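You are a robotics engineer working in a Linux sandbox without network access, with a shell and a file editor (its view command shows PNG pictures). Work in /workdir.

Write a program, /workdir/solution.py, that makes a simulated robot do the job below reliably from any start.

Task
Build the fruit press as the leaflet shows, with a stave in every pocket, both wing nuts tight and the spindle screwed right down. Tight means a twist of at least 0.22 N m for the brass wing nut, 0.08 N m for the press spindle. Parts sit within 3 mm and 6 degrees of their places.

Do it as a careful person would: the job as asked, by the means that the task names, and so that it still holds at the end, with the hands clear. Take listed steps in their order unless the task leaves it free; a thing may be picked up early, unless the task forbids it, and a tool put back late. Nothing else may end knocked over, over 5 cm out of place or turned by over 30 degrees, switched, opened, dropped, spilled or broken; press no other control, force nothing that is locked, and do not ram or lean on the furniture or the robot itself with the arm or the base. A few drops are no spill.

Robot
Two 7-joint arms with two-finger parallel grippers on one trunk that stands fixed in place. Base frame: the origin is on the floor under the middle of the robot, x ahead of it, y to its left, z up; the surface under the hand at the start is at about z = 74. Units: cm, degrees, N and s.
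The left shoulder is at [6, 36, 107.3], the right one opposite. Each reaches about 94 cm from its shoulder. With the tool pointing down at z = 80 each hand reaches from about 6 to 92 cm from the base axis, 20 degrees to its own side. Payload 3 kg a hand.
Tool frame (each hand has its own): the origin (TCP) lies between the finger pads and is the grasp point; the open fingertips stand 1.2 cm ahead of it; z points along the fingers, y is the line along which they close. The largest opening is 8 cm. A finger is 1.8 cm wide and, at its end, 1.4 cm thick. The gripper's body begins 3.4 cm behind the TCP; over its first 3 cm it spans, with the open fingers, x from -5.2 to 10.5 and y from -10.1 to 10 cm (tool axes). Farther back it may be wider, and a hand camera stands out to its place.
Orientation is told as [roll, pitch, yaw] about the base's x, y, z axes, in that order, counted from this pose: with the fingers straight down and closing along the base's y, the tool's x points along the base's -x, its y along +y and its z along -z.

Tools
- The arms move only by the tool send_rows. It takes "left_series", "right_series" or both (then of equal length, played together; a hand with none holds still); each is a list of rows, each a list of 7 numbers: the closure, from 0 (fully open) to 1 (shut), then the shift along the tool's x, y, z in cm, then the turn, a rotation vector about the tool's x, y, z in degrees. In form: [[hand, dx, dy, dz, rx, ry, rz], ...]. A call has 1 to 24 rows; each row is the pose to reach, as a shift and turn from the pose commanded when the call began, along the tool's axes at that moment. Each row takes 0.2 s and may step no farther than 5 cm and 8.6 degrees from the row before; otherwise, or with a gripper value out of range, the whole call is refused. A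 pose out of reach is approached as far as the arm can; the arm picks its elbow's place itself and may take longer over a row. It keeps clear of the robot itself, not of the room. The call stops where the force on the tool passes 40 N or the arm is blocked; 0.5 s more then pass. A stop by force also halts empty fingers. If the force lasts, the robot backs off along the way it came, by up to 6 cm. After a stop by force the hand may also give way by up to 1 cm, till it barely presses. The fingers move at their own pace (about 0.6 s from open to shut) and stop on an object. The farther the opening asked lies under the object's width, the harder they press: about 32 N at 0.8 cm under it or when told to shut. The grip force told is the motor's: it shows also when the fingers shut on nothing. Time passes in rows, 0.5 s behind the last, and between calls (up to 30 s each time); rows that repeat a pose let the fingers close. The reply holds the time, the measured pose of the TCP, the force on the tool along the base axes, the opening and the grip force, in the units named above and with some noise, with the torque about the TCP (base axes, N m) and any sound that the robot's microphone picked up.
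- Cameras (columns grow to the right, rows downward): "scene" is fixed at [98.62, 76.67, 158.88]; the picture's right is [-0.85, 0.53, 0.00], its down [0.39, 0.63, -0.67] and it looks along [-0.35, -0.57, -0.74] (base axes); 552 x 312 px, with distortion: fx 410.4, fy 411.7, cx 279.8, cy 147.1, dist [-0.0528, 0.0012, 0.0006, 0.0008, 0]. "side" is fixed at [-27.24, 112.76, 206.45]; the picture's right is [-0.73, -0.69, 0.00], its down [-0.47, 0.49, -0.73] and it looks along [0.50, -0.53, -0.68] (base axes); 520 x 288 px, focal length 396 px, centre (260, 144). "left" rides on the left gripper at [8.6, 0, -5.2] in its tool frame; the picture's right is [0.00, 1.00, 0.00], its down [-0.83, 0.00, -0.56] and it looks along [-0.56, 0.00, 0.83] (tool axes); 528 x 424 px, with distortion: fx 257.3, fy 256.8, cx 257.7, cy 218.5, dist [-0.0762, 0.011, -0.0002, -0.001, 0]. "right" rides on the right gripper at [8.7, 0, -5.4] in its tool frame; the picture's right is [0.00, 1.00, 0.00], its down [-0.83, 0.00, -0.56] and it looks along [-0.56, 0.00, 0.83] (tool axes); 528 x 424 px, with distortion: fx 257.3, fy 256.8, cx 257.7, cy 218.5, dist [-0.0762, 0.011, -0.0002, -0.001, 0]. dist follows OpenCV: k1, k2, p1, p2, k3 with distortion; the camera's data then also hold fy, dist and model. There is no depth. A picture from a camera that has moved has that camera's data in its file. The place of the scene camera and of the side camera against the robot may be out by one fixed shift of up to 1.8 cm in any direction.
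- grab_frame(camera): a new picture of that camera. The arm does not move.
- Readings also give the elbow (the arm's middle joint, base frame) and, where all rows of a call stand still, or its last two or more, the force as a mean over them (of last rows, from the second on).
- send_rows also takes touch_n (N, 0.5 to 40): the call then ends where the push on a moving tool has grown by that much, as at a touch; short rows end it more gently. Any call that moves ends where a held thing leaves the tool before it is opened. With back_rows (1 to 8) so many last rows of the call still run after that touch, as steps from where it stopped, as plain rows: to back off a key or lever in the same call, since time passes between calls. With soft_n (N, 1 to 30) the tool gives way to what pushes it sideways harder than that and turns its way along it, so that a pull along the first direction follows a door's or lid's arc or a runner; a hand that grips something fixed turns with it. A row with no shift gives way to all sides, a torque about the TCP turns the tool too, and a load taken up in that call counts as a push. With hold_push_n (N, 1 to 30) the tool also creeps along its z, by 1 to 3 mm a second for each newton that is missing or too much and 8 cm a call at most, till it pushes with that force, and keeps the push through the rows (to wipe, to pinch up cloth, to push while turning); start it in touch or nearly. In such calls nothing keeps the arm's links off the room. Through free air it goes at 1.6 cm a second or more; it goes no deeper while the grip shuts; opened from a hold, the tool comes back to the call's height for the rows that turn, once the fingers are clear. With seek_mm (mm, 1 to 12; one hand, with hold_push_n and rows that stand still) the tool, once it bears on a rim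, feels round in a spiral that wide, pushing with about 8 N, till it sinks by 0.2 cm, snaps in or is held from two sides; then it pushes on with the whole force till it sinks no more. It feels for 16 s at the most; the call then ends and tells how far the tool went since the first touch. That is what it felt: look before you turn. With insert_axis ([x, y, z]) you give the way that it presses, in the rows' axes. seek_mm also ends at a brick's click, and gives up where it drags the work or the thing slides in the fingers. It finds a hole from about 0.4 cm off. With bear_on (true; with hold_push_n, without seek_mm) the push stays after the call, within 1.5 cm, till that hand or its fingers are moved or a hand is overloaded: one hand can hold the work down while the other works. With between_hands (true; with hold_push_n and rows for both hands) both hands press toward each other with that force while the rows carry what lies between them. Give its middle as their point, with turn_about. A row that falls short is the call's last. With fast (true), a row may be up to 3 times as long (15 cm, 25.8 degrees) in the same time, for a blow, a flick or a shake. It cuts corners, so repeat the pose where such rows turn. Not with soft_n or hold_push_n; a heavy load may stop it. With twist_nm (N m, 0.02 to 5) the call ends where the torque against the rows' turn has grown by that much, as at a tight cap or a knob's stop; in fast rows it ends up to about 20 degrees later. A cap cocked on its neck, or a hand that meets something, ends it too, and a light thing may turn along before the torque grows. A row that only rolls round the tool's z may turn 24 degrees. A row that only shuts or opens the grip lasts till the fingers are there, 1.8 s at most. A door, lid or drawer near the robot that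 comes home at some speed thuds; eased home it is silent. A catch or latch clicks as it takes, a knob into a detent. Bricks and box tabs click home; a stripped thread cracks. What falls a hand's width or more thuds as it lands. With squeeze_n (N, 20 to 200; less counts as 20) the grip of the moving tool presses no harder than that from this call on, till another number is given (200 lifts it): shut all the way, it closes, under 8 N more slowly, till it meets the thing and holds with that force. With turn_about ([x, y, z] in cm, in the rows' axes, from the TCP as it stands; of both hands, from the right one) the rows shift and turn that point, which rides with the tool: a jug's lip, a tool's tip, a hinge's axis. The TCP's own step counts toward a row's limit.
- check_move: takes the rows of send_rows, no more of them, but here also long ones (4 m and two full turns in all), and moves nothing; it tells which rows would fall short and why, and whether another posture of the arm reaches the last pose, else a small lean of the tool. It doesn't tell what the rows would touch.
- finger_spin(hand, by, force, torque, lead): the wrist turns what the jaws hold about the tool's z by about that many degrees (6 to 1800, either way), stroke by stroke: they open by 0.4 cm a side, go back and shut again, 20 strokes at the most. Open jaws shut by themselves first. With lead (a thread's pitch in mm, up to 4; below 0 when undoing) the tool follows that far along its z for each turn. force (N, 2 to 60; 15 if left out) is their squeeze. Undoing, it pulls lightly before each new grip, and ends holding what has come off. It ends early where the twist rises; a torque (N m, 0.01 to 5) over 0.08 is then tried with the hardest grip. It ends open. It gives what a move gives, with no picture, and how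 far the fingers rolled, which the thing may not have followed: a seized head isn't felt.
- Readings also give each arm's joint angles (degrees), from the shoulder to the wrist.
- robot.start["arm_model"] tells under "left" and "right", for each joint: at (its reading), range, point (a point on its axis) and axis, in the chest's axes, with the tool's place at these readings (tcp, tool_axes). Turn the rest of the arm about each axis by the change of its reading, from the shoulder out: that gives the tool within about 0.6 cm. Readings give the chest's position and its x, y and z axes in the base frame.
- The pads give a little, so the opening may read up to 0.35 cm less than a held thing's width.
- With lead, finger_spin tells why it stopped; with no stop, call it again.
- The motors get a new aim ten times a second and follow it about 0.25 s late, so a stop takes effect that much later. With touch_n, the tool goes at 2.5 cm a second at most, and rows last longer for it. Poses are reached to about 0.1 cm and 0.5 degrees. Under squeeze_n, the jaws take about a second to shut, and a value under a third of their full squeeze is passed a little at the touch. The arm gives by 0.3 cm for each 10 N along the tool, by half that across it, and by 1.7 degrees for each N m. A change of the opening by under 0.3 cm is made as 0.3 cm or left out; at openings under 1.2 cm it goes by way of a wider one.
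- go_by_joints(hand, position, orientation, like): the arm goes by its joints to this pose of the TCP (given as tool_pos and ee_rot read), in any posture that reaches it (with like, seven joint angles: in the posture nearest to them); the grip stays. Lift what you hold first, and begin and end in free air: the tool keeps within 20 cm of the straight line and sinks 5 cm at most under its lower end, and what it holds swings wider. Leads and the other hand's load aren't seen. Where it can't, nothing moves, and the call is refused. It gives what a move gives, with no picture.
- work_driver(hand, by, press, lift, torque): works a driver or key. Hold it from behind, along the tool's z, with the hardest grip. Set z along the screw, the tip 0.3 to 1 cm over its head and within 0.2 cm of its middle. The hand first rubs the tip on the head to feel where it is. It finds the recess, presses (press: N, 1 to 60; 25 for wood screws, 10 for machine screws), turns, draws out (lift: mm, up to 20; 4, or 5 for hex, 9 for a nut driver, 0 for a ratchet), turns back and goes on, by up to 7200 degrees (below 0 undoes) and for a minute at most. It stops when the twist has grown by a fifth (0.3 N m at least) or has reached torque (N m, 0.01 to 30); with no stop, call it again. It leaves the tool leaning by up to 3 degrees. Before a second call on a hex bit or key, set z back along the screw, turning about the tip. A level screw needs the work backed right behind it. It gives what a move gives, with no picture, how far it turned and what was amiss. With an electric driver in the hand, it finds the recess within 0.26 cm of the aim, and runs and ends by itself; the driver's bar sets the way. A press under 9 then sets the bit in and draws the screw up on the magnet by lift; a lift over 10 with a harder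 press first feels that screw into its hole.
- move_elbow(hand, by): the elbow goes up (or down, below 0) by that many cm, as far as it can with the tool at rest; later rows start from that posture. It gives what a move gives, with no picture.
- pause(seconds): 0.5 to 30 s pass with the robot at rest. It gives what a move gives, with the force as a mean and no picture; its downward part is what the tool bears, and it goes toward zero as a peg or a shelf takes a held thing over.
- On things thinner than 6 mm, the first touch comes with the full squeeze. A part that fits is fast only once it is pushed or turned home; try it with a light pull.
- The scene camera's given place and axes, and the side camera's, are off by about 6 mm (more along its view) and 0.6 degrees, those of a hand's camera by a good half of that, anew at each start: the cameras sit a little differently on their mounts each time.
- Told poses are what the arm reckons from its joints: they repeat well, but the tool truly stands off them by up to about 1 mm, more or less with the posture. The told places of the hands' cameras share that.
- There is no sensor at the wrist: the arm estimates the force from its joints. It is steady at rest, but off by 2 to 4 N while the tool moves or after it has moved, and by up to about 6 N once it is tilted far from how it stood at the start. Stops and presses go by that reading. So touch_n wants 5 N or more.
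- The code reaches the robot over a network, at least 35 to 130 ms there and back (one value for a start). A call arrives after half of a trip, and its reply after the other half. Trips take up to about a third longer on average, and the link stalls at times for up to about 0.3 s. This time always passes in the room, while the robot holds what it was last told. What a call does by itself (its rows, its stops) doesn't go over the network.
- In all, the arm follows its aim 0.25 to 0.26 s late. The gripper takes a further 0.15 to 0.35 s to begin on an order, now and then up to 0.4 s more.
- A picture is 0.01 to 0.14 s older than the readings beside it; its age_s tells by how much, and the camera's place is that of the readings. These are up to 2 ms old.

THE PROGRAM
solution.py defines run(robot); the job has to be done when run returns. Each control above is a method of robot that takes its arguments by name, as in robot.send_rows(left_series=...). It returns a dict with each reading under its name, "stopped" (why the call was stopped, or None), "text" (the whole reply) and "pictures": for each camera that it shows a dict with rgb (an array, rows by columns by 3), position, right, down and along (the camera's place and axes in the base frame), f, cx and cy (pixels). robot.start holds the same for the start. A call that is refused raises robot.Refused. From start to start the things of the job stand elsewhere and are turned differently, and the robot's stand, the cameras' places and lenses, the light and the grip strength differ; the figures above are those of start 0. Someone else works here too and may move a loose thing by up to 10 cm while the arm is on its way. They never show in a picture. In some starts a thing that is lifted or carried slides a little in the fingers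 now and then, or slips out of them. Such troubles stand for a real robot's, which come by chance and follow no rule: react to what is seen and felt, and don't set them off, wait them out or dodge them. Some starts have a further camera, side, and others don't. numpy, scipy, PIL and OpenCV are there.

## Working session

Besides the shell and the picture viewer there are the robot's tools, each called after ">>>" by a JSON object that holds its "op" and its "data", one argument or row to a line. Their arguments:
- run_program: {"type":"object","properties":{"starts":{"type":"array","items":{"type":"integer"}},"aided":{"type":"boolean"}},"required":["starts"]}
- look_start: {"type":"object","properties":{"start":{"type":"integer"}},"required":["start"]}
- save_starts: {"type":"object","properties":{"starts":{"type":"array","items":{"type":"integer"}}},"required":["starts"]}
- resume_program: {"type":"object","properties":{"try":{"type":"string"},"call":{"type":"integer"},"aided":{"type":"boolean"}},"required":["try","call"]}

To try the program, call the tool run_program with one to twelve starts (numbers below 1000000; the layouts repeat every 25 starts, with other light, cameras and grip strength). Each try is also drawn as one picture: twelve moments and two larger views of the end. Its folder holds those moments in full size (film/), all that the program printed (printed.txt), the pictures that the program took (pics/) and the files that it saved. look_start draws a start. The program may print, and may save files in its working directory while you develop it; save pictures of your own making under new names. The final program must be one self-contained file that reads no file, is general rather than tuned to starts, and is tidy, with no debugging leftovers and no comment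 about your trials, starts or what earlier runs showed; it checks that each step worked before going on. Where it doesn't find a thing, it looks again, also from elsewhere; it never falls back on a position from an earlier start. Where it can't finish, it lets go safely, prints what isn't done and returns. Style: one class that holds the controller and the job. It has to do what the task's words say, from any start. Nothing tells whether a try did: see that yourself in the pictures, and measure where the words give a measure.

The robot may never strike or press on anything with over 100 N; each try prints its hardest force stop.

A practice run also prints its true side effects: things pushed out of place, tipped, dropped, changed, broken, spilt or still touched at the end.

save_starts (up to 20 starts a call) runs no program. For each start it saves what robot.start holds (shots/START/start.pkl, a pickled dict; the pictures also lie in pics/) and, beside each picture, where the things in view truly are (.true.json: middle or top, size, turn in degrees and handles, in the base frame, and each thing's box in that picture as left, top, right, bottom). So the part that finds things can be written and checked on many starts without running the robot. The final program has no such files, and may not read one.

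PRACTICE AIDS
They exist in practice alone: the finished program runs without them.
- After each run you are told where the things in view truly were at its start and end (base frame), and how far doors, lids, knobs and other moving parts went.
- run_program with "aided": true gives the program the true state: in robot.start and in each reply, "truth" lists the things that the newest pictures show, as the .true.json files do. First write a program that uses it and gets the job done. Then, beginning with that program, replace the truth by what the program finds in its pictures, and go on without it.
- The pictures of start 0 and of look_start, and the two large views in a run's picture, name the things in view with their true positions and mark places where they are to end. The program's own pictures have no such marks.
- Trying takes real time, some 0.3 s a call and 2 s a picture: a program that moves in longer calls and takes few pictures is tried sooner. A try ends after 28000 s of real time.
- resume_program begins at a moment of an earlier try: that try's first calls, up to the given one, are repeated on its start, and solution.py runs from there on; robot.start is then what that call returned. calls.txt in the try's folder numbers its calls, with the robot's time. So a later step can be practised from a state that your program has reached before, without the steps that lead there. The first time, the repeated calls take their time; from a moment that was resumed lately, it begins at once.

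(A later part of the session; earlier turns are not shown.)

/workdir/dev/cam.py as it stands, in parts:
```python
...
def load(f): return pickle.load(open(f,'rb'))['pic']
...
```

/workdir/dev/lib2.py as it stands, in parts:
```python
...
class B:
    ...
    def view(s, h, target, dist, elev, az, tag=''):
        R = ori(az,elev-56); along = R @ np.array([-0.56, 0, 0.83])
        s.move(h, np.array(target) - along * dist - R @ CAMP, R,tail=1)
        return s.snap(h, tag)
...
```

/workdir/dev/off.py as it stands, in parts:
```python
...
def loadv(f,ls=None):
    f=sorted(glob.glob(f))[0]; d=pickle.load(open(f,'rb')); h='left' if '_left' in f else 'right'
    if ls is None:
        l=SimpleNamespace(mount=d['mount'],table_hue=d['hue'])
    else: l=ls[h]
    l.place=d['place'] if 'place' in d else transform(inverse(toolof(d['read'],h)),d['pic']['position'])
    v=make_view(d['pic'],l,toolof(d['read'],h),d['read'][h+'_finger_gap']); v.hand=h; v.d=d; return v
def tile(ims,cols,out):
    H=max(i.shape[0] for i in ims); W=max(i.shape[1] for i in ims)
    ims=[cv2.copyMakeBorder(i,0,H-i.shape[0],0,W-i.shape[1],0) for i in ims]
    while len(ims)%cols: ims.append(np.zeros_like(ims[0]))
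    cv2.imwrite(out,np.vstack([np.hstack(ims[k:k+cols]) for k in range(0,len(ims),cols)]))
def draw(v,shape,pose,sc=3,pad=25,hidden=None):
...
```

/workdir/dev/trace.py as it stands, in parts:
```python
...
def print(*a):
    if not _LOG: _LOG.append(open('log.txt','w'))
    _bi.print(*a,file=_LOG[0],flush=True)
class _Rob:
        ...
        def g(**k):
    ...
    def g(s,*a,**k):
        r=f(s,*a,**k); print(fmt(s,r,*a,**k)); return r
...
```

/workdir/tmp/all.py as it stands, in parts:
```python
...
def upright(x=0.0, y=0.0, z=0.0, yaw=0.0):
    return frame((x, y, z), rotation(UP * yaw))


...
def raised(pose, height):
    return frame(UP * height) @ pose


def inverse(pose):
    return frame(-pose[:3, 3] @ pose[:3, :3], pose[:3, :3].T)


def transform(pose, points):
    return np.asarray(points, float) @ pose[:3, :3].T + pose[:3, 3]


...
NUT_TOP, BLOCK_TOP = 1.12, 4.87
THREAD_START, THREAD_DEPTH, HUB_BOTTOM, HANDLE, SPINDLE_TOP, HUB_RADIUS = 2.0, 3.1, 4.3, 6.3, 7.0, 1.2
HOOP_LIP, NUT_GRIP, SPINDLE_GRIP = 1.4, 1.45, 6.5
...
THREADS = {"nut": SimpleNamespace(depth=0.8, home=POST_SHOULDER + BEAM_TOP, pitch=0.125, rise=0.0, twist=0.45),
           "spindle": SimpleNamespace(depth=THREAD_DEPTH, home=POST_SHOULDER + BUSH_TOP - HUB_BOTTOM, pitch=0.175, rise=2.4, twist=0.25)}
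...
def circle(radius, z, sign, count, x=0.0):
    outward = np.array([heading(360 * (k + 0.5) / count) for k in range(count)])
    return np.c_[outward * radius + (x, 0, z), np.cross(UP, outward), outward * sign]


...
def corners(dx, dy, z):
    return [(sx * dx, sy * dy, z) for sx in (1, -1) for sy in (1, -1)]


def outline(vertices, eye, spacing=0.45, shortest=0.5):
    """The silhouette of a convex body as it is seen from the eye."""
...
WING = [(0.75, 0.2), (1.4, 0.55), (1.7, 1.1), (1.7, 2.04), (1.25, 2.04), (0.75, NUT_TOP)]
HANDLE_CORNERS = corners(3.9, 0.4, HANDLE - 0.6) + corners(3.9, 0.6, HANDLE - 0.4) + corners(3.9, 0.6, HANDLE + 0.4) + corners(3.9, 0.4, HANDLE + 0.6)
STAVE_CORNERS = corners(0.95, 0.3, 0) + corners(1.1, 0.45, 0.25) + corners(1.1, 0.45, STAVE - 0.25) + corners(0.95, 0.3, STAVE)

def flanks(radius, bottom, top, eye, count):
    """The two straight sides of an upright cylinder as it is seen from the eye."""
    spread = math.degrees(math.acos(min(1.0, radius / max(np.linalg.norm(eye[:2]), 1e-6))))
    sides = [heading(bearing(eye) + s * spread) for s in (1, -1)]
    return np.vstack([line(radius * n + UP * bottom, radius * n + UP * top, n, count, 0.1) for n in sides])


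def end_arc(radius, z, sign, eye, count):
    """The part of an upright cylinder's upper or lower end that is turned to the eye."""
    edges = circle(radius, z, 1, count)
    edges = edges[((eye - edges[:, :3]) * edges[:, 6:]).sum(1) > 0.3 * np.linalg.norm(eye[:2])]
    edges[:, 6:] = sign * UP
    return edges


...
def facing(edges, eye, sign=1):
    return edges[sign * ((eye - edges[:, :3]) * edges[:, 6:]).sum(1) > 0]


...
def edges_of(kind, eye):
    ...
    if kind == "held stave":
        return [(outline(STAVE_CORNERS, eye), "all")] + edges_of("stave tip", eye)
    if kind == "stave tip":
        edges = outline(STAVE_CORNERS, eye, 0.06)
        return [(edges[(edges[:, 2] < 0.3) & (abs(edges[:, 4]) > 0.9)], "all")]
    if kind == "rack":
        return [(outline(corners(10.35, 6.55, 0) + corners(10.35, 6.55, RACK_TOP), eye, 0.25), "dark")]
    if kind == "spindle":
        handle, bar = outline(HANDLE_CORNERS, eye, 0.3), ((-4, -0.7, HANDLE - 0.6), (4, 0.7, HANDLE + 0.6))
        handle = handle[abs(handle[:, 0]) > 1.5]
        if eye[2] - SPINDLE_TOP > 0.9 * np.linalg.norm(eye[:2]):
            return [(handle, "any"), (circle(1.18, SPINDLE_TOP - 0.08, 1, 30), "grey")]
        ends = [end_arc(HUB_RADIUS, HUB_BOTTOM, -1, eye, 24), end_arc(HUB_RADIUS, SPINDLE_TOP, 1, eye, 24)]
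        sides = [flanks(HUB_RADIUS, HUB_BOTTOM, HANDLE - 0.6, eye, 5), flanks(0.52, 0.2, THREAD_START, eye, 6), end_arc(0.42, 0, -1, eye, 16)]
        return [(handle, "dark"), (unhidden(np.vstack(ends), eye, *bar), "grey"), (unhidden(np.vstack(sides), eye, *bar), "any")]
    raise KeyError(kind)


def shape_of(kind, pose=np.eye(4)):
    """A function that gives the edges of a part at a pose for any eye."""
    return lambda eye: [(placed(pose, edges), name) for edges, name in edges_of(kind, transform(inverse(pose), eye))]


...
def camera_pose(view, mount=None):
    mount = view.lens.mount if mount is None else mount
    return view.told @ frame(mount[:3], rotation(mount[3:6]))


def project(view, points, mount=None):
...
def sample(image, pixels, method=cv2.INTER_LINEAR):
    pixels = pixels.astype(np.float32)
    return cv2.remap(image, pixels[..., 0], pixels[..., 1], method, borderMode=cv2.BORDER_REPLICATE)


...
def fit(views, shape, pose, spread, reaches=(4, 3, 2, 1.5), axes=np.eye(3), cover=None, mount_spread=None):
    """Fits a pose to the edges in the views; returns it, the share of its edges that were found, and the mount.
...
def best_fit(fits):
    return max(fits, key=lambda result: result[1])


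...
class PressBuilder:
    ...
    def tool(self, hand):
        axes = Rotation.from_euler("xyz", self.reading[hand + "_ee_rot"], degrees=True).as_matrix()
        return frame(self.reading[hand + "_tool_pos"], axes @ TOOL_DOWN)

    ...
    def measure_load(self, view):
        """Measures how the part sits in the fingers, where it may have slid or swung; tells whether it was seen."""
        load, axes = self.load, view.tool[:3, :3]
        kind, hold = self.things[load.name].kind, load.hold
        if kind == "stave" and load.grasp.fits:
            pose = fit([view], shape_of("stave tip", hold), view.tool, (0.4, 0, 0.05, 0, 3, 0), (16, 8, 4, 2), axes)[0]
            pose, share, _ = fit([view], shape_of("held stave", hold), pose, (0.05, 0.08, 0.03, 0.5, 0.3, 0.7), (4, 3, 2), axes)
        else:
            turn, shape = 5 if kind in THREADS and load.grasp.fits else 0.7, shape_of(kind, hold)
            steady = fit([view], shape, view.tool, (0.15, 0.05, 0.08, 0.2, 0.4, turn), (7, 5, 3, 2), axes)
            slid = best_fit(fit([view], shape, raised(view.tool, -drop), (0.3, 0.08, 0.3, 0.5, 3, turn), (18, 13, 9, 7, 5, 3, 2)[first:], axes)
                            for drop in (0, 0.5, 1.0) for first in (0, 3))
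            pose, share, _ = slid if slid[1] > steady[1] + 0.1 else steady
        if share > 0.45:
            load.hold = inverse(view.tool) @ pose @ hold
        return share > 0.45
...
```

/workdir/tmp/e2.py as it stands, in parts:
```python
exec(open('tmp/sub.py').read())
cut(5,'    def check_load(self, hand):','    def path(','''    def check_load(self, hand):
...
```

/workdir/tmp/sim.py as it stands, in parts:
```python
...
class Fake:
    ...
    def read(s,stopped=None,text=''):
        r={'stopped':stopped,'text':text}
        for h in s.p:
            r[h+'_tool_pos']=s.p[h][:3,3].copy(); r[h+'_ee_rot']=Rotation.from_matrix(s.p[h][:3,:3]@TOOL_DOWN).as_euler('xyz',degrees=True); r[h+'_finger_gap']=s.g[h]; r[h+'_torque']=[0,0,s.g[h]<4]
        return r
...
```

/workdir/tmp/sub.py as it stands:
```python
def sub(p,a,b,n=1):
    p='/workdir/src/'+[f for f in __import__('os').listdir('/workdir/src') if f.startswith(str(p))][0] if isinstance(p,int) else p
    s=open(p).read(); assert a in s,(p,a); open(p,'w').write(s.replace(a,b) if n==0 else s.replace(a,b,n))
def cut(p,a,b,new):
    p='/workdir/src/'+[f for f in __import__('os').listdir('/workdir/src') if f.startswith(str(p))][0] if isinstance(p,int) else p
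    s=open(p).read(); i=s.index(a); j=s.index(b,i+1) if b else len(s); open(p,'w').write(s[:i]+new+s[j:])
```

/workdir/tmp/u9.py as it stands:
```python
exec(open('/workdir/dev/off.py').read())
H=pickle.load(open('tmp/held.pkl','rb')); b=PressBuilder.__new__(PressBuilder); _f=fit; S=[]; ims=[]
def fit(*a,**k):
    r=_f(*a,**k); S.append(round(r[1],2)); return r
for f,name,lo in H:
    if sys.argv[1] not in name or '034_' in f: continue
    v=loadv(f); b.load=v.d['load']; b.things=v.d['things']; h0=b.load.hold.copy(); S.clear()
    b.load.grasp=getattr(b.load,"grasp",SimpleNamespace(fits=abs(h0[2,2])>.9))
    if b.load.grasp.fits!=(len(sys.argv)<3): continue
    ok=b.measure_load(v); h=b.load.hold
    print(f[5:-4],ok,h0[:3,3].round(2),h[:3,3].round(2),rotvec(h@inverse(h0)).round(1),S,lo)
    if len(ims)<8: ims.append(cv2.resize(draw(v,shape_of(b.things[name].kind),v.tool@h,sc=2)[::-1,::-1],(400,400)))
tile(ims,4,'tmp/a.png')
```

View /workdir/tmp/a.png

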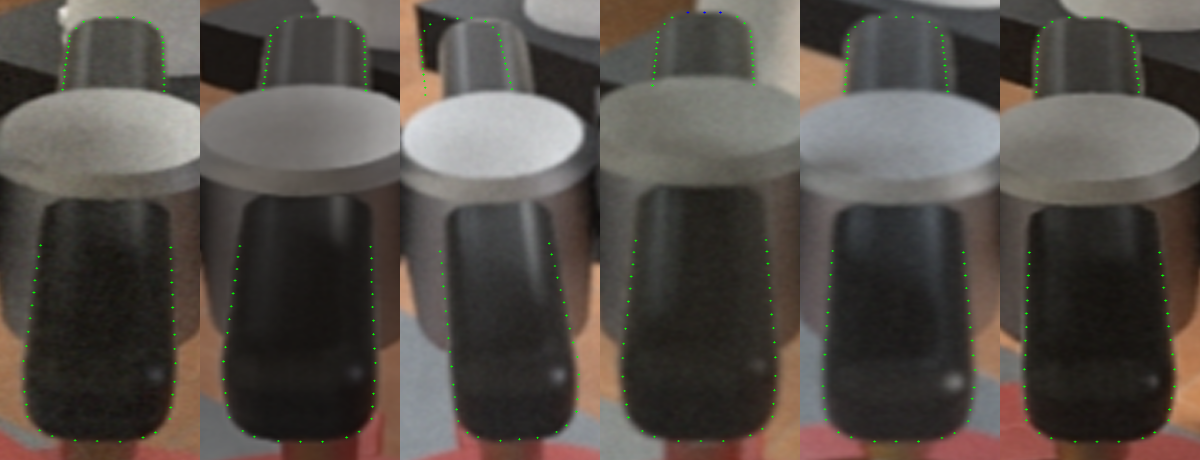

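```bash
cd /workdir; cat > tmp/u12.py <<'EOF'
exec(open('/workdir/dev/off.py').read())
H=pickle.load(open('tmp/held.pkl','rb')); R=[]; ims=[]
def bar(z=6.46,L=3.85,W=.55,c=.23,h=.61): return corners(L,W-c,z-h)+corners(L,W,z-h+c)+corners(L,W,z+h-c)+corners(L,W-c,z+h)
HANDLE_CORNERS=bar()
for f,name,lo in H:
    if 'spindle' not in name or '034_' in f: continue
    v=loadv(f); L=v.d['load']; h0=L.hold
    if abs(h0[2,2])<.9: continue
    p=best_fit(fit([v],lambda e:shape_of('spindle',h0@upright(yaw=y))(e)[:1],v.tool,(0.03,0.05,0.03,0,0,5),(9,7,5,4,3),v.tool[:3,:3])+(y,) for y in (0,-7,7))
    pose=p[0]@h0@upright(yaw=p[3]); eye=transform(inverse(pose),camera_pose(v)[:3,3]); s=np.sign(eye[0])
    def scan(P,vals,ch='any'):
        px=project(v,transform(pose,P)); g=abs(gaussian_filter1d(sample(v.rgb,px[None],cv2.INTER_CUBIC)[0],2,axis=0,order=1)).sum(1); return vals[g.argmax()]
    row=[]
    rs=np.arange(1.05,1.4,.005); row.append(np.mean([scan(np.c_[0*rs+s*.16,k*rs,0*rs+4.9],rs) for k in (1,-1)]))
    zs=np.arange(6.9,7.8,.005); row.append(scan(np.c_[0*zs-s*1.05,0*zs,zs],zs))
    zs=np.arange(3.8,4.8,.005); row.append(np.mean([scan(np.c_[0*zs+s*.6,k*1.03+0*zs,zs],zs) for k in (1,-1)]))
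    ws=np.arange(.4,.7,.005); row.append(np.mean([scan(np.c_[0*ws,k*ws,0*ws+1],ws) for k in (1,-1)]))
    zs=np.arange(-.5,.5,.005); row.append(scan(np.c_[0*zs+s*.42,0*zs,zs],zs))
    R.append(row)
    if len(ims)<5: ims.append(cv2.resize(draw(v,shape_of('spindle'),pose,sc=3)[::-1,::-1],(300,700)))
R=np.array(R); print('hub r, top far z (r 1.05), hub bottom, tip r, tip z'); print(R); print(np.median(R,0))
tile(ims,5,'tmp/a.png')
EOF
python3 tmp/u12.py
```

```text
hub r, top far z (r 1.05), hub bottom, tip r, tip z
[[ 1.162  7.25   4.447  0.545 -0.37 ]
 [ 1.182  7.305  4.412  0.548  0.28 ]
 [ 1.17   7.29   4.432  0.533 -0.455]
 [ 1.187  7.315  4.377  0.56  -0.075]
 [ 1.147  7.25   4.467  0.645 -0.25 ]
 [ 1.17   7.25   4.475  0.6   -0.485]
 [ 1.182  7.275  4.4    0.54   0.225]
 [ 1.18   7.27   4.442  0.553 -0.1  ]
 [ 1.185  7.285  4.342  0.555  0.145]
 [ 1.265  7.27   4.367  0.55   0.32 ]
 [ 1.172  7.34   4.22   0.563 -0.385]
 [ 1.167  7.29   4.472  0.54  -0.48 ]
 [ 1.165  7.295  4.43   0.658 -0.295]
 [ 1.24   7.31   4.322  0.535 -0.375]
 [ 1.172  7.27   4.445  0.533 -0.48 ]]
[ 1.172  7.285  4.43   0.55  -0.295]
```

View /workdir/tmp/a.png

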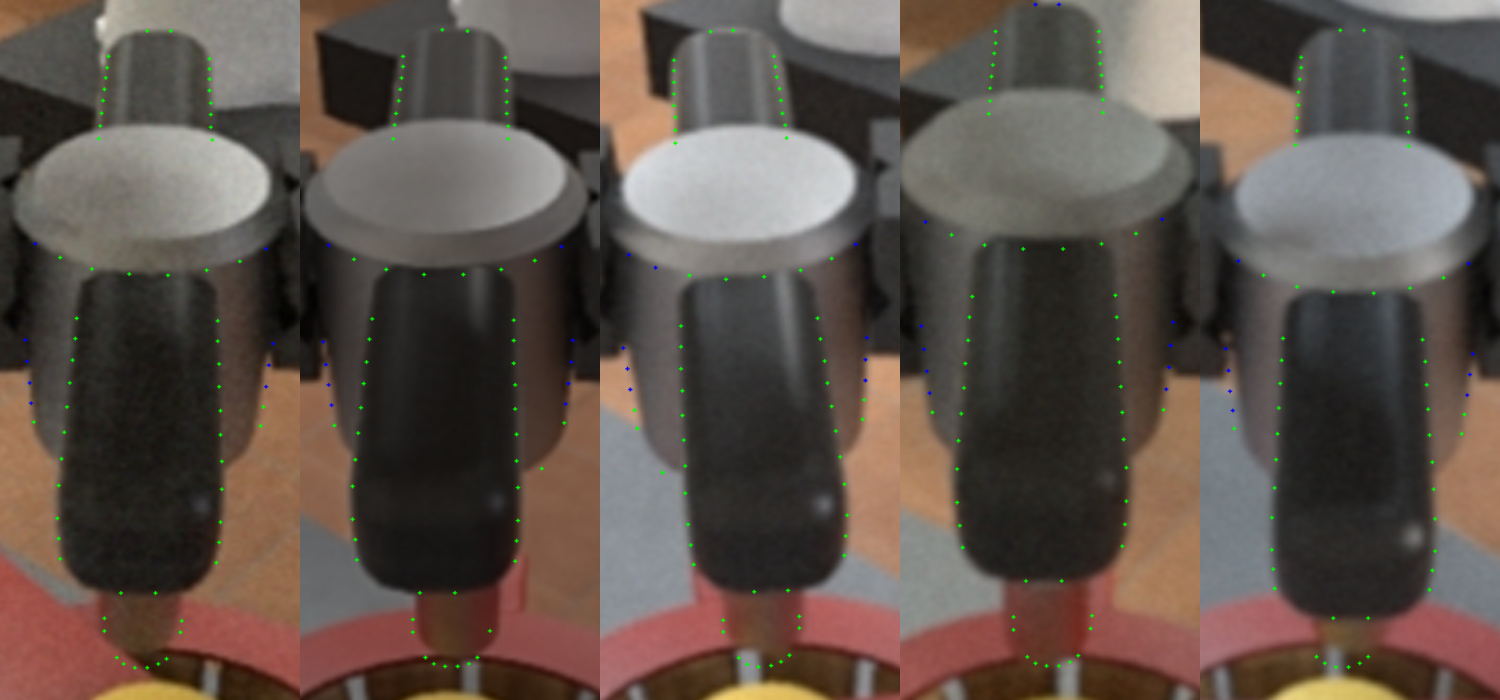

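```bash
cd /workdir; cp -r src tmp/src_041; cat > tmp/e.py <<'EOF'
exec(open('tmp/sub.py').read())
cut(2,'HANDLE_CORNERS =','STAVE_CORNERS =','HANDLE_CORNERS = [corner for y, z in ((0.32, -0.6), (0.55, -0.37), (0.55, 0.37), (0.32, 0.6)) for corner in corners(3.85, y, HANDLE + z)]\n')
sub(2,'''outline(HANDLE_CORNERS, eye, 0.3), (''','''outline(HANDLE_CORNERS, eye, 0.3, 0.25), (''')
sub(2,'''        sides = [flanks(HUB_RADIUS''','''        if eye[2] > SPINDLE_TOP + 2:
            ends[1] = facing(circle(1.05, SPINDLE_TOP + 0.14, 1, 24), eye, -1)
        sides = [flanks(HUB_RADIUS''')
cut(6,'''            turn, shape = 5 if''','''            pose, share, _ = slid''','''            turn, shape = 5 if kind in THREADS and load.grasp.fits else 0.7, shape_of(kind, hold)
            steady = best_fit(fit([view], shape, view.tool @ upright(yaw=yaw), (0.15, 0.05, 0.12, 0.2, 0.4, turn), (7, 5, 3, 2), axes)
                              for yaw in (0, turn, -turn))
            slid = best_fit(fit([view], shape, raised(view.tool, -drop), (0.3, 0.08, 0.3, 0.5, 3, turn), (18, 13, 9, 7, 5, 3, 2)[first:], axes)
                            for drop in (0, 0.5, 1.0) for first in (0, 3))
''')
EOF
python3 tmp/e.py; python3 tmp/u9.py spindle; python3 tmp/u9.py spindle x
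```

```text
036_start13/v086_right True [0.02 0.   6.48] [-0.07  0.06  6.53] [-0.4 -0.6  2.5] [0.96, 0.96, 0.53, 0.96, 0.96, 0.96, 0.5, 0.47, 0.44] -0.08
036_start14/v085_right True [-0.02  0.    6.49] [ 0.02 -0.04  6.36] [ 0.5 -0.1  0.2] [0.87, 0.65, 0.36, 0.9, 0.88, 0.93, 0.44, 0.4, 0.45] 0.03 
036_start15/v089_right True [0.01 0.   6.54] [ 0.03 -0.    6.69] [ 0.3 -0.1 -4.4] [0.51, 0.48, 0.84, 0.6, 0.51, 0.86, 0.72, 0.83, 0.43] 0.57 
036_start16/v072_right True [0.06 0.   6.47] [0.25 0.08 6.13] [-0.5  0.5 -0.4] [0.82, 0.5, 0.23, 0.85, 0.87, 0.85, 0.61, 0.34, 0.35] 1.09 
036_start17/v081_right True [0.02 0.   6.56] [-0.09  0.02  6.61] [ 0.  -0.1  0.1] [0.77, 0.39, 0.43, 0.81, 0.84, 0.81, 0.71, 0.45, 0.38] 0.05 
036_start19/v088_right True [-0.02  0.    6.54] [-0.08 -0.02  6.51] [ 0.4 -0.7 -0.7] [0.91, 0.51, 0.47, 0.83, 0.92, 0.83, 0.72, 0.43, 0.42] 0.04 
036_start20/v083_right True [-0.04  0.    6.46] [0.02 0.01 6.38] [ 0.2 -0.2  0.3] [0.93, 0.57, 0.52, 0.79, 0.93, 0.82, 0.54, 0.3, 0.42] -0.04
036_start21/v084_right True [0.02 0.   6.49] [0.09 0.01 6.41] [-0.   0.1 -0.2] [0.89, 0.48, 0.46, 0.8, 0.91, 0.8, 0.5, 0.35, 0.36] 
036_start22/v080_left True [0.07 0.   6.51] [0.05 0.01 6.4 ] [ 0.2  0.3 -0.6] [0.89, 0.52, 0.89, 0.89, 0.89, 0.89, 0.48, 0.33, 0.32] 1.53 
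036_start23/v096_right True [0.01 0.   6.53] [-0.07  0.    6.53] [-0.1 -0.5  0.2] [0.91, 0.58, 0.48, 0.82, 0.92, 0.59, 0.57, 0.38, 0.39] 0.04 
036_start24/v080_right True [0.1  0.   6.64] [0.06 0.04 6.48] [ 0.3 -0.5  0.1] [0.85, 0.62, 0.38, 0.85, 0.83, 0.85, 0.46, 0.37, 0.45] 0.04 
037_start10/v118_right True [-0.03  0.    6.49] [-0.16  0.    6.44] [ 0.5 -0.7 -0.2] [0.85, 0.58, 0.37, 0.56, 0.88, 0.62, 0.59, 0.34, 0.28] 0.06 
037_start11/v165_right True [-0.02  0.    6.51] [-0.08  0.06  6.52] [-0.5 -0.1 -0.5] [0.76, 0.3, 0.48, 0.77, 0.72, 0.77, 0.42, 0.43, 0.42] 0.01 
037_start7/v165_left True [-0.02  0.    6.55] [ 0.11 -0.01  6.4 ] [0.4 0.2 0.6] [0.76, 0.76, 0.48, 0.73, 0.73, 0.61, 0.47, 0.37, 0.36] 0.06 
037_start9/v159_right True [0.02 0.   6.53] [-0.09  0.01  6.49] [ 0.1 -0.7 -0.2] [0.95, 0.81, 0.46, 0.79, 0.93, 0.58, 0.58, 0.51, 0.49] 3.12 
036_start13/v043_right True [2.91 0.   2.99] [3.03 0.21 2.98] [-0.1 -0.1  0.6] [0.83, 0.83, 0.84, 0.48, 0.83, 0.52, 0.87, 0.63, 0.71] -0.07
036_start14/v044_right True [2.96 0.   2.98] [2.95 0.1  3.  ] [-0.  -0.   1.4] [0.96, 1.0, 0.96, 0.96, 0.96, 0.83, 0.58, 0.56, 0.54] 0.00 
036_start15/v043_right True [2.95 0.   2.98] [ 2.94 -0.    3.03] [-0.  -0.  -0.4] [0.92, 0.96, 0.96, 0.92, 0.92, 0.92, 0.75, 0.69, 0.81] 0.04 
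036_start17/v041_right True [2.93 0.   3.03] [2.99 0.01 3.03] [-0.   0.   0.4] [0.88, 0.88, 0.88, 0.71, 0.88, 0.75, 0.56, 0.34, 0.44] 0.09 
036_start19/v044_right True [2.95 0.   3.  ] [3.01 0.05 2.92] [0.  0.1 0.6] [0.83, 0.92, 0.79, 0.96, 0.89, 0.66, 0.62, 0.55, 0.59] 0.02 
036_start20/v041_right True [2.92 0.   3.07] [ 2.96 -0.02  3.09] [ 0.   0.1 -0.3] [0.88, 0.88, 0.88, 0.88, 0.88, 0.88, 0.58, 0.66, 0.54] -0.03
036_start21/v040_right True [2.93 0.   3.04] [3.18 0.18 2.94] [-0.1  0.2  1.4] [0.79, 0.88, 0.79, 0.83, 0.83, 0.79, 0.62, 0.44, 0.52] 0.04 
036_start22/v040_right True [2.93 0.   3.1 ] [3.26 0.07 2.73] [-0.3  9.9  0.7] [0.75, 0.75, 0.79, 1.0, 1.0, 0.89, 0.75, 0.38, 0.39] -0.04
036_start23/v056_left True [2.92 0.   3.08] [ 3.23 -0.11  2.87] [ 0.1  0.2 -0.7] [0.92, 0.92, 0.88, 0.88, 0.88, 0.69, 0.56, 0.55, 0.65] -0.07
036_start24/v036_right True [2.92 0.   3.02] [3.12 0.22 2.92] [-0.1  0.1  1.4] [0.92, 0.88, 0.92, 0.92, 0.92, 0.69, 0.67, 0.48, 0.61] 0.01 
037_start1/v053_right True [2.96 0.   3.  ] [ 3.22 -0.03  2.87] [ 0.1  0.2 -0.1] [0.92, 0.96, 0.96, 0.96, 0.92, 0.88, 0.83, 0.47, 0.53] 0.05 
037_start10/v040_right True [2.92 0.   3.05] [ 2.98 -0.09  3.02] [ 0.   0.1 -0.9] [0.88, 0.88, 0.92, 0.83, 0.96, 0.74, 0.74, 0.5, 0.59] 0.04 
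037_start11/v041_right True [2.95 0.   3.01] [ 2.97 -0.08  3.04] [ 0.  -0.  -0.8] [0.83, 0.83, 1.0, 0.96, 0.96, 0.61, 0.78, 0.53, 0.53] -0.00
037_start12/v041_right True [3.   0.   3.04] [2.98 0.12 3.09] [-0.1 -0.   1.4] [0.83, 0.92, 0.83, 0.38, 0.8, 0.3, 0.42, 0.54, 0.62] 0.04 
037_start18/v036_right True [3. 0. 3.] [2.97 0.11 3.01] [-0.  -0.   1.1] [0.88, 0.92, 0.88, 0.88, 0.88, 0.46, 0.71, 0.62, 0.54] 0.06 
037_start2/v037_right True [2.95 0.   3.01] [ 3.16 -0.04  2.94] [ 0.   0.1 -0.7] [1.0, 1.0, 0.96, 1.0, 0.96, 1.0, 0.73, 0.65, 0.76] 0.02 
037_start3/v036_right True [2.94 0.   3.01] [2.92 0.08 2.98] [-0.   0.  -0.2] [0.76, 0.75, 0.8, 0.78, 0.72, 0.69, 0.62, 0.88, 0.5] 0.03 
037_start4/v040_right True [2.95 0.   3.04] [2.91 0.13 3.02] [-0.  -0.   1.1] [0.84, 0.92, 0.88, 0.96, 0.96, 0.83, 0.57, 0.74, 0.78] 0.03 
037_start5/v032_right True [2.95 0.   3.03] [2.98 0.01 3.02] [-0.   0.  -0.4] [0.88, 0.88, 0.96, 0.92, 0.88, 0.92, 0.68, 0.67, 0.62] 0.06 
037_start7/v040_right True [2.91 0.   3.01] [3.3  0.11 2.81] [-0.1  0.2  0.7] [0.83, 0.83, 0.83, 0.7, 0.79, 0.79, 0.59, 0.6, 0.61] -0.03
037_start9/v033_right True [2.92 0.   3.02] [3.3  0.06 2.78] [-0.1  0.2  0.2] [0.79, 0.96, 1.0, 0.92, 0.84, 0.68, 0.69, 0.61, 0.55] 1.90 
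```

```bash
cd /workdir; cat > tmp/e.py <<'EOF'
exec(open('tmp/sub.py').read())
cut(6,'''            turn, shape = 5 if''','''            slid = best''','''            play, turn = (0.03, 5 if load.grasp.fits else 0.7) if kind in THREADS else (0.15, 0.7)
            shape = shape_of(kind, hold)
            steady = best_fit(fit([view], shape, view.tool @ upright(yaw=yaw), (play, 0.05, 0.08, 0.2, 0.4, turn), (7, 5, 3, 2), axes)
                              for yaw in (0, turn, -turn))
''')
EOF
python3 tmp/e.py; python3 tmp/u9.py spindle | cut -c1-130; python3 tmp/u9.py spindle x | cut -c1-130;  python3 tmp/u9.py nut | cut -c1-150
```

```text
036_start13/v086_right True [0.02 0.   6.48] [-0.06  0.06  6.53] [-0.4 -0.6  2.5] [0.96, 0.96, 0.55, 0.96, 0.96, 0.96, 0.5, 0.47, 
036_start14/v085_right True [-0.02  0.    6.49] [ 0.   -0.04  6.37] [ 0.5 -0.2  0.2] [0.87, 0.63, 0.38, 0.9, 0.88, 0.93, 0.44, 0.4
036_start15/v089_right True [0.01 0.   6.54] [ 0.02 -0.    6.69] [ 0.3 -0.1 -4.4] [0.5, 0.51, 0.84, 0.6, 0.51, 0.86, 0.72, 0.83, 0
036_start16/v072_right True [0.06 0.   6.47] [0.18 0.06 6.15] [-0.4  0.2 -0.4] [0.81, 0.51, 0.29, 0.85, 0.87, 0.85, 0.61, 0.34, 0.
036_start17/v081_right True [0.02 0.   6.56] [-0.05  0.02  6.59] [ 0.  -0.   0.1] [0.75, 0.31, 0.3, 0.81, 0.84, 0.81, 0.71, 0.45, 
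036_start19/v088_right True [-0.02  0.    6.54] [-0.09 -0.02  6.51] [ 0.4 -0.7 -0.7] [0.91, 0.52, 0.53, 0.83, 0.92, 0.83, 0.72, 0.
036_start20/v083_right True [-0.04  0.    6.46] [0.01 0.   6.39] [ 0.2 -0.2  0.3] [0.93, 0.55, 0.52, 0.79, 0.93, 0.82, 0.54, 0.3, 
036_start21/v084_right True [0.02 0.   6.49] [0.05 0.01 6.42] [-0.1 -0.  -0.2] [0.92, 0.48, 0.45, 0.8, 0.91, 0.8, 0.5, 0.35, 0.36]
036_start22/v080_left True [0.07 0.   6.51] [0.05 0.01 6.4 ] [ 0.2  0.3 -0.6] [0.89, 0.5, 0.89, 0.89, 0.89, 0.89, 0.48, 0.33, 0.32
036_start23/v096_right True [0.01 0.   6.53] [-0.05 -0.    6.52] [-0.1 -0.4  0.2] [0.91, 0.58, 0.47, 0.82, 0.92, 0.59, 0.57, 0.38,
036_start24/v080_right True [0.1  0.   6.64] [0.05 0.04 6.49] [ 0.3 -0.5  0.1] [0.83, 0.6, 0.41, 0.85, 0.83, 0.85, 0.46, 0.37, 0.4
037_start10/v118_right True [-0.03  0.    6.49] [-0.15  0.    6.44] [ 0.5 -0.7 -0.2] [0.85, 0.55, 0.39, 0.56, 0.88, 0.62, 0.59, 0.
037_start11/v165_right True [-0.02  0.    6.51] [-0.06  0.06  6.51] [-0.4 -0.  -0.5] [0.74, 0.29, 0.52, 0.77, 0.72, 0.77, 0.42, 0.
037_start7/v165_left True [-0.02  0.    6.55] [ 0.08 -0.01  6.41] [0.4 0.2 0.6] [0.76, 0.77, 0.42, 0.73, 0.73, 0.61, 0.47, 0.37, 0
037_start9/v159_right True [0.02 0.   6.53] [-0.08  0.02  6.49] [ 0.1 -0.7 -0.2] [0.95, 0.49, 0.45, 0.79, 0.93, 0.58, 0.58, 0.51, 
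036_start13/v043_right True [2.91 0.   2.99] [2.99 0.22 3.01] [-0.1  0.3  1.6] [0.88, 0.88, 0.84, 0.48, 0.83, 0.52, 0.87, 0.63, 0.
036_start14/v044_right True [2.96 0.   2.98] [2.95 0.1  3.  ] [-0.  -0.   1.4] [0.96, 1.0, 0.96, 0.96, 0.96, 0.83, 0.58, 0.56, 0.5
036_start15/v043_right True [2.95 0.   2.98] [ 2.94 -0.    3.03] [-0.  -0.1 -0.4] [0.92, 0.96, 0.96, 0.92, 0.92, 0.92, 0.75, 0.69,
036_start17/v041_right True [2.93 0.   3.03] [2.98 0.01 3.03] [-0.   0.2  0.4] [0.88, 0.88, 0.88, 0.71, 0.88, 0.75, 0.56, 0.34, 0.
036_start19/v044_right True [2.95 0.   3.  ] [3.01 0.05 2.93] [0.  0.4 0.6] [0.79, 0.92, 0.79, 0.96, 0.89, 0.66, 0.62, 0.55, 0.59]
036_start20/v041_right True [2.92 0.   3.07] [ 2.96 -0.02  3.09] [ 0.   0.2 -0.3] [0.88, 0.88, 0.88, 0.88, 0.88, 0.88, 0.58, 0.66,
036_start21/v040_right True [2.93 0.   3.04] [3.05 0.18 3.01] [-0.1  0.6  1.3] [0.79, 0.84, 0.76, 0.83, 0.83, 0.79, 0.62, 0.44, 0.
036_start22/v040_right True [2.93 0.   3.1 ] [3.26 0.07 2.73] [-0.3  9.9  0.7] [0.75, 0.75, 0.79, 1.0, 1.0, 0.89, 0.75, 0.38, 0.39
036_start23/v056_left True [2.92 0.   3.08] [ 3.15 -0.12  2.92] [ 0.   1.1 -1. ] [0.62, 0.71, 0.88, 0.88, 0.88, 0.69, 0.56, 0.55, 
036_start24/v036_right True [2.92 0.   3.02] [2.92 0.21 3.03] [-0.1 -0.   1.9] [0.8, 0.88, 0.84, 0.92, 0.92, 0.69, 0.67, 0.48, 0.6
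037_start1/v053_right True [2.96 0.   3.  ] [ 3.51 -0.04  2.69] [ 0.1  1.5 -0.3] [0.83, 0.83, 0.83, 0.96, 0.92, 0.88, 0.83, 0.47, 
037_start10/v040_right True [2.92 0.   3.05] [ 2.97 -0.09  3.02] [ 0.   0.3 -0.9] [0.88, 0.84, 0.92, 0.83, 0.96, 0.74, 0.74, 0.5, 
037_start11/v041_right True [2.95 0.   3.01] [ 2.97 -0.08  3.04] [ 0.   0.1 -0.8] [0.83, 0.83, 1.0, 0.96, 0.96, 0.61, 0.78, 0.53, 
037_start12/v041_right True [3.   0.   3.04] [2.98 0.12 3.09] [-0.1 -0.1  1.4] [0.83, 0.92, 0.83, 0.38, 0.8, 0.3, 0.42, 0.54, 0.62
037_start18/v036_right True [3. 0. 3.] [2.97 0.11 3.01] [-0.  -0.1  1.1] [0.88, 0.92, 0.88, 0.88, 0.88, 0.46, 0.71, 0.62, 0.54] 0.
037_start2/v037_right True [2.95 0.   3.01] [ 3.43 -0.02  2.78] [ 0.1  1.4 -0.2] [0.88, 0.88, 0.83, 1.0, 0.96, 1.0, 0.73, 0.65, 0.
037_start3/v036_right True [2.94 0.   3.01] [2.92 0.08 2.98] [-0.  -0.  -0.2] [0.76, 0.75, 0.8, 0.78, 0.72, 0.69, 0.62, 0.88, 0.5]
037_start4/v040_right True [2.95 0.   3.04] [2.91 0.13 3.02] [-0.  -0.2  1.1] [0.84, 0.96, 0.88, 0.96, 0.96, 0.83, 0.57, 0.74, 0.7
037_start5/v032_right True [2.95 0.   3.03] [2.98 0.01 3.02] [-0.   0.1 -0.3] [0.88, 0.88, 0.96, 0.92, 0.88, 0.92, 0.68, 0.67, 0.6
037_start7/v040_right True [2.91 0.   3.01] [3.05 0.09 2.95] [0.  0.6 0.4] [0.71, 0.72, 0.72, 0.7, 0.79, 0.79, 0.59, 0.6, 0.61] -0
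037_start9/v033_right True [2.92 0.   3.02] [3.44 0.08 2.6 ] [-0.2  8.   0.6] [0.79, 0.71, 0.79, 0.92, 0.84, 0.68, 0.69, 0.61, 0.5
036_start13/v082_right True [0.03 0.   2.11] [-0.    0.04  2.1 ] [-0.  -0.3  0.2] [0.86, 0.88, 0.88, 0.88, 0.91, 0.46, 0.27, 0.36, 0.33] 0.31 
036_start13/v084_right True [-0.01  0.    1.41] [-0.02  0.04  1.42] [-0.1 -0.2  0.4] [0.63, 0.45, 0.46, 0.61, 0.67, 0.54, 0.36, 0.3, 0.26] 0.31 
036_start14/v081_right True [0.02 0.   2.1 ] [0.01 0.   2.1 ] [ 0.1  0.2 -0.1] [0.8, 0.8, 0.77, 0.8, 0.8, 0.28, 0.13, 0.18, 0.17] 0.29 
036_start14/v083_right True [-0.03  0.    2.15] [-0.06  0.02  2.15] [ 0.  -0.1 -1.4] [0.91, 0.91, 0.93, 0.91, 0.91, 0.49, 0.39, 0.19, 0.21] 0.27 
036_start15/v079_right True [0.01 0.   1.48] [-0.    0.05  1.49] [-0.1 -0.2 -1. ] [0.69, 0.69, 0.69, 0.53, 0.72, 0.59, 0.3, 0.17, 0.28] 0.30 
036_start15/v084_right True [-0.03  0.    1.5 ] [-0.04  0.04  1.5 ] [-0.1 -0.4 -0.7] [0.73, 0.73, 0.73, 0.73, 0.73, 0.73, 0.32, 0.12, 0.28] 0.32 
036_start16/v068_right True [0.07 0.   1.47] [0.04 0.04 1.45] [-0.   0.2  0.7] [0.73, 0.71, 0.73, 0.69, 0.73, 0.71, 0.42, 0.31, 0.25] 0.33 
036_start16/v070_right True [0.04 0.   1.44] [0.03 0.02 1.45] [ 0.  -0.1  0.3] [0.62, 0.54, 0.65, 0.53, 0.62, 0.67, 0.26, 0.22, 0.16] 0.29 
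036_start17/v077_right True [-0.01  0.    1.43] [-0.01 -0.    1.45] [-0.   0.3  0. ] [0.79, 0.79, 0.79, 0.79, 0.79, 0.79, 0.42, 0.44, 0.28] 0.42 
036_start17/v079_right True [0.03 0.   1.46] [0.02 0.01 1.45] [0.  0.6 0.3] [0.74, 0.74, 0.67, 0.45, 0.74, 0.44, 0.31, 0.39, 0.27] 0.29 
036_start19/v084_right True [0.07 0.   1.38] [0.11 0.01 1.64] [-0.   0.6  2.8] [0.65, 0.65, 0.4, 0.65, 0.65, 0.64, 0.65, 0.39, 0.3] 0.46 
036_start19/v086_right True [-0.    0.    2.13] [0.01 0.01 2.13] [-0.  -0.1  0.3] [0.93, 0.93, 0.93, 0.93, 0.93, 0.93, 0.44, 0.4, 0.0] 0.34 
036_start20/v079_right True [0.02 0.   1.43] [0.03 0.01 1.4 ] [0.  0.2 0.2] [0.67, 0.63, 0.67, 0.53, 0.69, 0.4, 0.39, 0.35, 0.38] 0.55 
036_start20/v081_right True [0.03 0.   1.42] [0.05 0.03 1.41] [-0.1  0.2  0.3] [0.62, 0.62, 0.63, 0.63, 0.63, 0.32, 0.33, 0.32, 0.22] 0.53 
036_start21/v080_right True [0.   0.   1.45] [0.01 0.03 1.4 ] [ 0.   0.5 -0.6] [0.63, 0.6, 0.63, 0.55, 0.65, 0.4, 0.33, 0.24, 0.29] 0.45 
036_start21/v082_right True [-0.    0.    2.11] [-0.03  0.02  2.09] [-0.  -0.2 -1.1] [0.88, 0.88, 0.88, 0.88, 0.88, 0.51, 0.28, 0.29, 0.22] 0.43 
036_start22/v076_right True [-0.02  0.    2.08] [-0.03 -0.01  2.09] [ 0.   0.1 -2.2] [0.8, 0.8, 0.8, 0.8, 0.8, 0.36, 0.18, 0.22, 0.24] 0.25 
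036_start22/v078_right True [-0.01  0.    1.49] [-0.01  0.03  1.49] [-0.  -0.1  0.5] [0.63, 0.63, 0.62, 0.61, 0.63, 0.56, 0.37, 0.25, 0.21] 0.32 
036_start23/v092_right True [-0.02  0.    1.44] [-0.01  0.03  1.48] [0.2 0.  0.1] [0.65, 0.65, 0.65, 0.69, 0.65, 0.69, 0.42, 0.2, 0.28] 0.31 
036_start23/v094_right True [0.04 0.   1.46] [0.02 0.02 1.47] [-0.   0.2  0.4] [0.67, 0.67, 0.67, 0.58, 0.69, 0.61, 0.28, 0.18, 0.19] 0.58 
036_start24/v076_right True [-0.03  0.    1.45] [-0.04 -0.01  1.47] [-0.   0.1  0.3] [0.68, 0.61, 0.67, 0.65, 0.67, 0.62, 0.31, 0.3, 0.2] 0.25 
036_start24/v078_right True [-0.04  0.    1.4 ] [-0.04  0.    1.47] [0.2 0.4 0.3] [0.67, 0.67, 0.46, 0.45, 0.69, 0.47, 0.27, 0.23, 0.14] 0.24 
037_start10/v104_right True [-0.    0.    1.44] [0.   0.02 1.45] [-0.1  0.   0. ] [0.67, 0.67, 0.67, 0.53, 0.67, 0.69, 0.24, 0.27, 0.19] 0.31 
037_start10/v110_right True [0.   0.   1.36] [-0.02  0.01  1.34] [-0.1  0.1  0.1] [0.64, 0.64, 0.48, 0.67, 0.68, 0.65, 0.36, 0.33, 0.25] 0.36 
037_start11/v106_right True [0.   0.   2.08] [-0.05  0.    2.14] [ 0.   0.2 -0.7] [0.93, 0.93, 0.93, 0.93, 0.93, 0.93, 0.54, 0.18, 0.19] 0.22 
037_start11/v163_right True [-0.    0.    1.47] [-0.01 -0.    1.49] [0.  0.1 0.6] [0.73, 0.73, 0.73, 0.73, 0.73, 0.44, 0.34, 0.36, 0.27] 0.26 
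037_start12/v103_right True [-0.01  0.    1.48] [ 0.02 -0.    1.51] [-0.1  0.5 -0.1] [0.65, 0.69, 0.65, 0.49, 0.67, 0.49, 0.38, 0.21, 0.25] 0.54 
037_start12/v105_right True [-0.05  0.    1.41] [-0.03  0.01  1.44] [0.1 0.4 0.5] [0.69, 0.76, 0.59, 0.67, 0.67, 0.63, 0.25, 0.18, 0.21] 0.37 
037_start18/v107_right True [-0.02  0.    1.43] [-0.03  0.02  1.43] [-0.1  0.1 -0.7] [0.69, 0.69, 0.71, 0.69, 0.71, 0.57, 0.32, 0.37, 0.29] 0.31 
037_start18/v112_right True [0.   0.   2.07] [-0.01 -0.03  1.95] [ 0.2  0.  -5.7] [0.86, 0.88, 0.86, 0.88, 0.86, 0.44, 0.27, 0.27, 0.29] 0.25 
037_start7/v134_right True [0.04 0.   2.11] [0.02 0.03 2.12] [0.  0.1 5.3] [0.53, 0.58, 0.53, 0.19, 0.57, 0.25, 0.32, 0.39, 0.38] 0.27 
037_start7/v163_right True [-0.    0.    2.15] [-0.    0.02  2.11] [-0.   0.1  1.1] [0.86, 0.86, 0.86, 0.86, 0.86, 0.86, 0.24, 0.25, 0.23] 0.34 
037_start9/v155_right True [0.   0.   1.47] [0.03 0.   1.46] [0.  0.4 0.5] [0.82, 0.82, 0.82, 0.8, 0.82, 0.8, 0.43, 0.26, 0.29] 0.52 
037_start9/v157_right True [0.06 0.   1.43] [0.08 0.01 1.42] [-0.1  0.4  0.6] [0.8, 0.77, 0.8, 0.78, 0.82, 0.78, 0.51, 0.35, 0.31] 0.38 
```

```bash
cd /workdir; cat > tmp/e.py <<'EOF'
exec(open('tmp/sub.py').read())
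sub(2,'flanks(0.52, 0.2, THREAD_START, eye, 6), end_arc(0.42,','flanks(0.55, 0.2, THREAD_START, eye, 6), end_arc(0.44,')
sub(2,'= 2.0, 3.1, 4.3, 6.3, 7.0, 1.2','= 2.0, 3.1, 4.3, 6.3, 7.0, 1.19')
EOF
python3 tmp/e.py; python3 tmp/u9.py spindle | cut -c1-100;  python3 tmp/u9.py spindle x | cut -c1-150
```

```text
036_start13/v086_right True [0.02 0.   6.48] [-0.08  0.05  6.53] [-0.3 -0.7  2.5] [0.96, 0.96, 0.56,
036_start14/v085_right True [-0.02  0.    6.49] [-0.02 -0.06  6.38] [ 0.6 -0.3  0.2] [0.87, 0.63, 0.
036_start15/v089_right True [0.01 0.   6.54] [0.01 0.   6.69] [ 0.3 -0.1 -4.4] [0.51, 0.49, 0.81, 0.
036_start16/v072_right True [0.06 0.   6.47] [0.19 0.09 6.15] [-0.6  0.2 -0.4] [0.84, 0.57, 0.32, 0.
036_start17/v081_right True [0.02 0.   6.56] [0.03 0.01 6.58] [0.1 0.5 0.1] [0.75, 0.36, 0.31, 0.81,
036_start19/v088_right True [-0.02  0.    6.54] [-0.11 -0.02  6.52] [ 0.4 -0.8 -0.7] [0.91, 0.53, 0.
036_start20/v083_right True [-0.04  0.    6.46] [-0.01 -0.01  6.39] [ 0.3 -0.3  0.3] [0.92, 0.55, 0.
036_start21/v084_right True [0.02 0.   6.49] [0.08 0.01 6.42] [ 0.   0.1 -0.2] [0.91, 0.45, 0.43, 0.
036_start22/v080_left True [0.07 0.   6.51] [0.03 0.01 6.4 ] [ 0.2  0.2 -0.6] [0.89, 0.47, 0.89, 0.8
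036_start23/v096_right True [0.01 0.   6.53] [-0.05 -0.02  6.52] [ 0.1 -0.4  0.2] [0.89, 0.63, 0.45,
036_start24/v080_right True [0.1  0.   6.64] [0.04 0.04 6.49] [ 0.3 -0.6  0.1] [0.86, 0.65, 0.36, 0.
037_start10/v118_right True [-0.03  0.    6.49] [-0.05 -0.02  6.42] [ 0.6 -0.2 -0.2] [0.82, 0.56, 0.
037_start11/v165_right True [-0.02  0.    6.51] [-0.07  0.05  6.51] [-0.4 -0.1 -0.5] [0.74, 0.35, 0.
037_start7/v165_left True [-0.02  0.    6.55] [0.06 0.   6.42] [0.3 0.1 0.7] [0.74, 0.77, 0.36, 0.75
037_start9/v159_right True [0.02 0.   6.53] [-0.09  0.    6.49] [ 0.2 -0.7 -0.2] [0.93, 0.52, 0.43, 
036_start13/v043_right True [2.91 0.   2.99] [2.99 0.3  2.99] [-0.1  0.3  2.1] [0.8, 1.0, 0.84, 0.65, 0.65, 0.7, 0.73, 0.61, 0.81] -0.07
036_start14/v044_right True [2.96 0.   2.98] [2.95 0.09 3.01] [-0.  -0.1  1.3] [0.88, 0.96, 0.92, 0.88, 0.88, 0.65, 0.71, 0.61, 0.64] 0.00 
036_start15/v043_right True [2.95 0.   2.98] [ 2.94 -0.02  3.03] [ 0.  -0.1 -0.2] [0.84, 0.83, 0.84, 0.84, 0.84, 0.84, 0.88, 0.52, 0.88] 0.04 
036_start17/v041_right True [2.93 0.   3.03] [ 2.98 -0.03  3.03] [ 0.   0.2 -0.3] [0.96, 0.96, 0.96, 0.71, 0.96, 0.71, 0.65, 0.54, 0.45] 0.09 
036_start19/v044_right True [2.95 0.   3.  ] [3.01 0.06 2.93] [-0.   0.3  0.6] [1.0, 1.0, 1.0, 0.96, 1.0, 0.59, 0.56, 0.62, 0.55] 0.02 
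036_start20/v041_right True [2.92 0.   3.07] [2.95 0.01 3.09] [-0.   0.1  0.2] [1.0, 1.0, 1.0, 1.0, 1.0, 1.0, 0.85, 0.54, 0.5] -0.03
036_start21/v040_right True [2.93 0.   3.04] [3.05 0.18 3.01] [-0.1  0.6  1. ] [0.84, 0.84, 0.83, 0.83, 0.8, 0.83, 0.71, 0.54, 0.56] 0.04 
036_start22/v040_right True [2.93 0.   3.1 ] [2.92 0.06 3.09] [-0.1  0.1  0.7] [1.0, 1.0, 1.0, 1.0, 1.0, 0.96, 0.88, 0.37, 0.45] -0.04
036_start23/v056_left True [2.92 0.   3.08] [ 2.88 -0.11  3.07] [ 0.1 -0.2 -1.2] [0.88, 0.83, 0.88, 0.71, 0.92, 0.62, 0.67, 0.48, 0.59] -0.07
036_start24/v036_right True [2.92 0.   3.02] [2.91 0.22 3.03] [-0.1 -0.1  1.4] [0.92, 0.92, 0.92, 0.92, 0.92, 0.71, 0.55, 0.55, 0.52] 0.01 
037_start1/v053_right True [2.96 0.   3.  ] [ 3.02 -0.05  2.97] [-0.   0.2 -0.7] [0.79, 0.75, 0.83, 0.75, 0.88, 0.65, 0.6, 0.73, 0.53] 0.05 
037_start10/v040_right True [2.92 0.   3.05] [ 2.97 -0.1   3.02] [ 0.1  0.2 -0.7] [0.96, 1.0, 0.96, 0.71, 1.0, 0.71, 0.65, 0.5, 0.59] 0.04 
037_start11/v041_right True [2.95 0.   3.01] [ 2.97 -0.08  3.04] [ 0.1  0.  -0.8] [1.0, 1.0, 1.0, 1.0, 1.0, 0.57, 0.75, 0.59, 0.47] -0.00
037_start12/v041_right True [3.   0.   3.04] [2.99 0.06 3.08] [-0.  -0.1  0.1] [0.88, 0.83, 0.88, 0.42, 0.88, 0.44, 0.65, 0.52, 0.56] 0.04 
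037_start18/v036_right True [3. 0. 3.] [2.97 0.13 3.01] [-0.1 -0.2  0.5] [0.88, 0.88, 0.92, 0.88, 0.88, 0.74, 0.69, 0.52, 0.5] 0.06 
037_start2/v037_right True [2.95 0.   3.01] [ 2.97 -0.04  3.04] [ 0.   0.1 -0.3] [1.0, 0.92, 0.88, 0.83, 0.92, 0.83, 0.88, 0.62, 0.54] 0.02 
037_start3/v036_right True [2.94 0.   3.01] [2.93 0.13 2.96] [-0.1  0.   0.8] [1.0, 1.0, 1.0, 0.7, 1.0, 0.5, 0.77, 0.65, 0.55] 0.03 
037_start4/v040_right True [2.95 0.   3.04] [2.91 0.15 3.02] [-0.1 -0.2  1.8] [0.96, 1.0, 0.96, 1.0, 0.96, 0.88, 0.67, 0.61, 0.66] 0.03 
037_start5/v032_right True [2.95 0.   3.03] [2.98 0.01 3.01] [ 0.   0.1 -0. ] [1.0, 1.0, 1.0, 0.71, 1.0, 0.83, 0.79, 0.59, 0.62] 0.06 
037_start7/v040_right True [2.91 0.   3.01] [4.75 0.26 1.47] [-0.6 20.8  1.8] [0.56, 0.68, 0.68, 0.71, 0.65, 0.8, 0.67, 0.71, 0.56] -0.03
037_start9/v033_right True [2.92 0.   3.02] [2.9  0.06 3.03] [-0.1 -0.   0.9] [1.0, 0.88, 1.0, 0.92, 0.92, 0.92, 0.64, 0.58, 0.65] 1.90 
```

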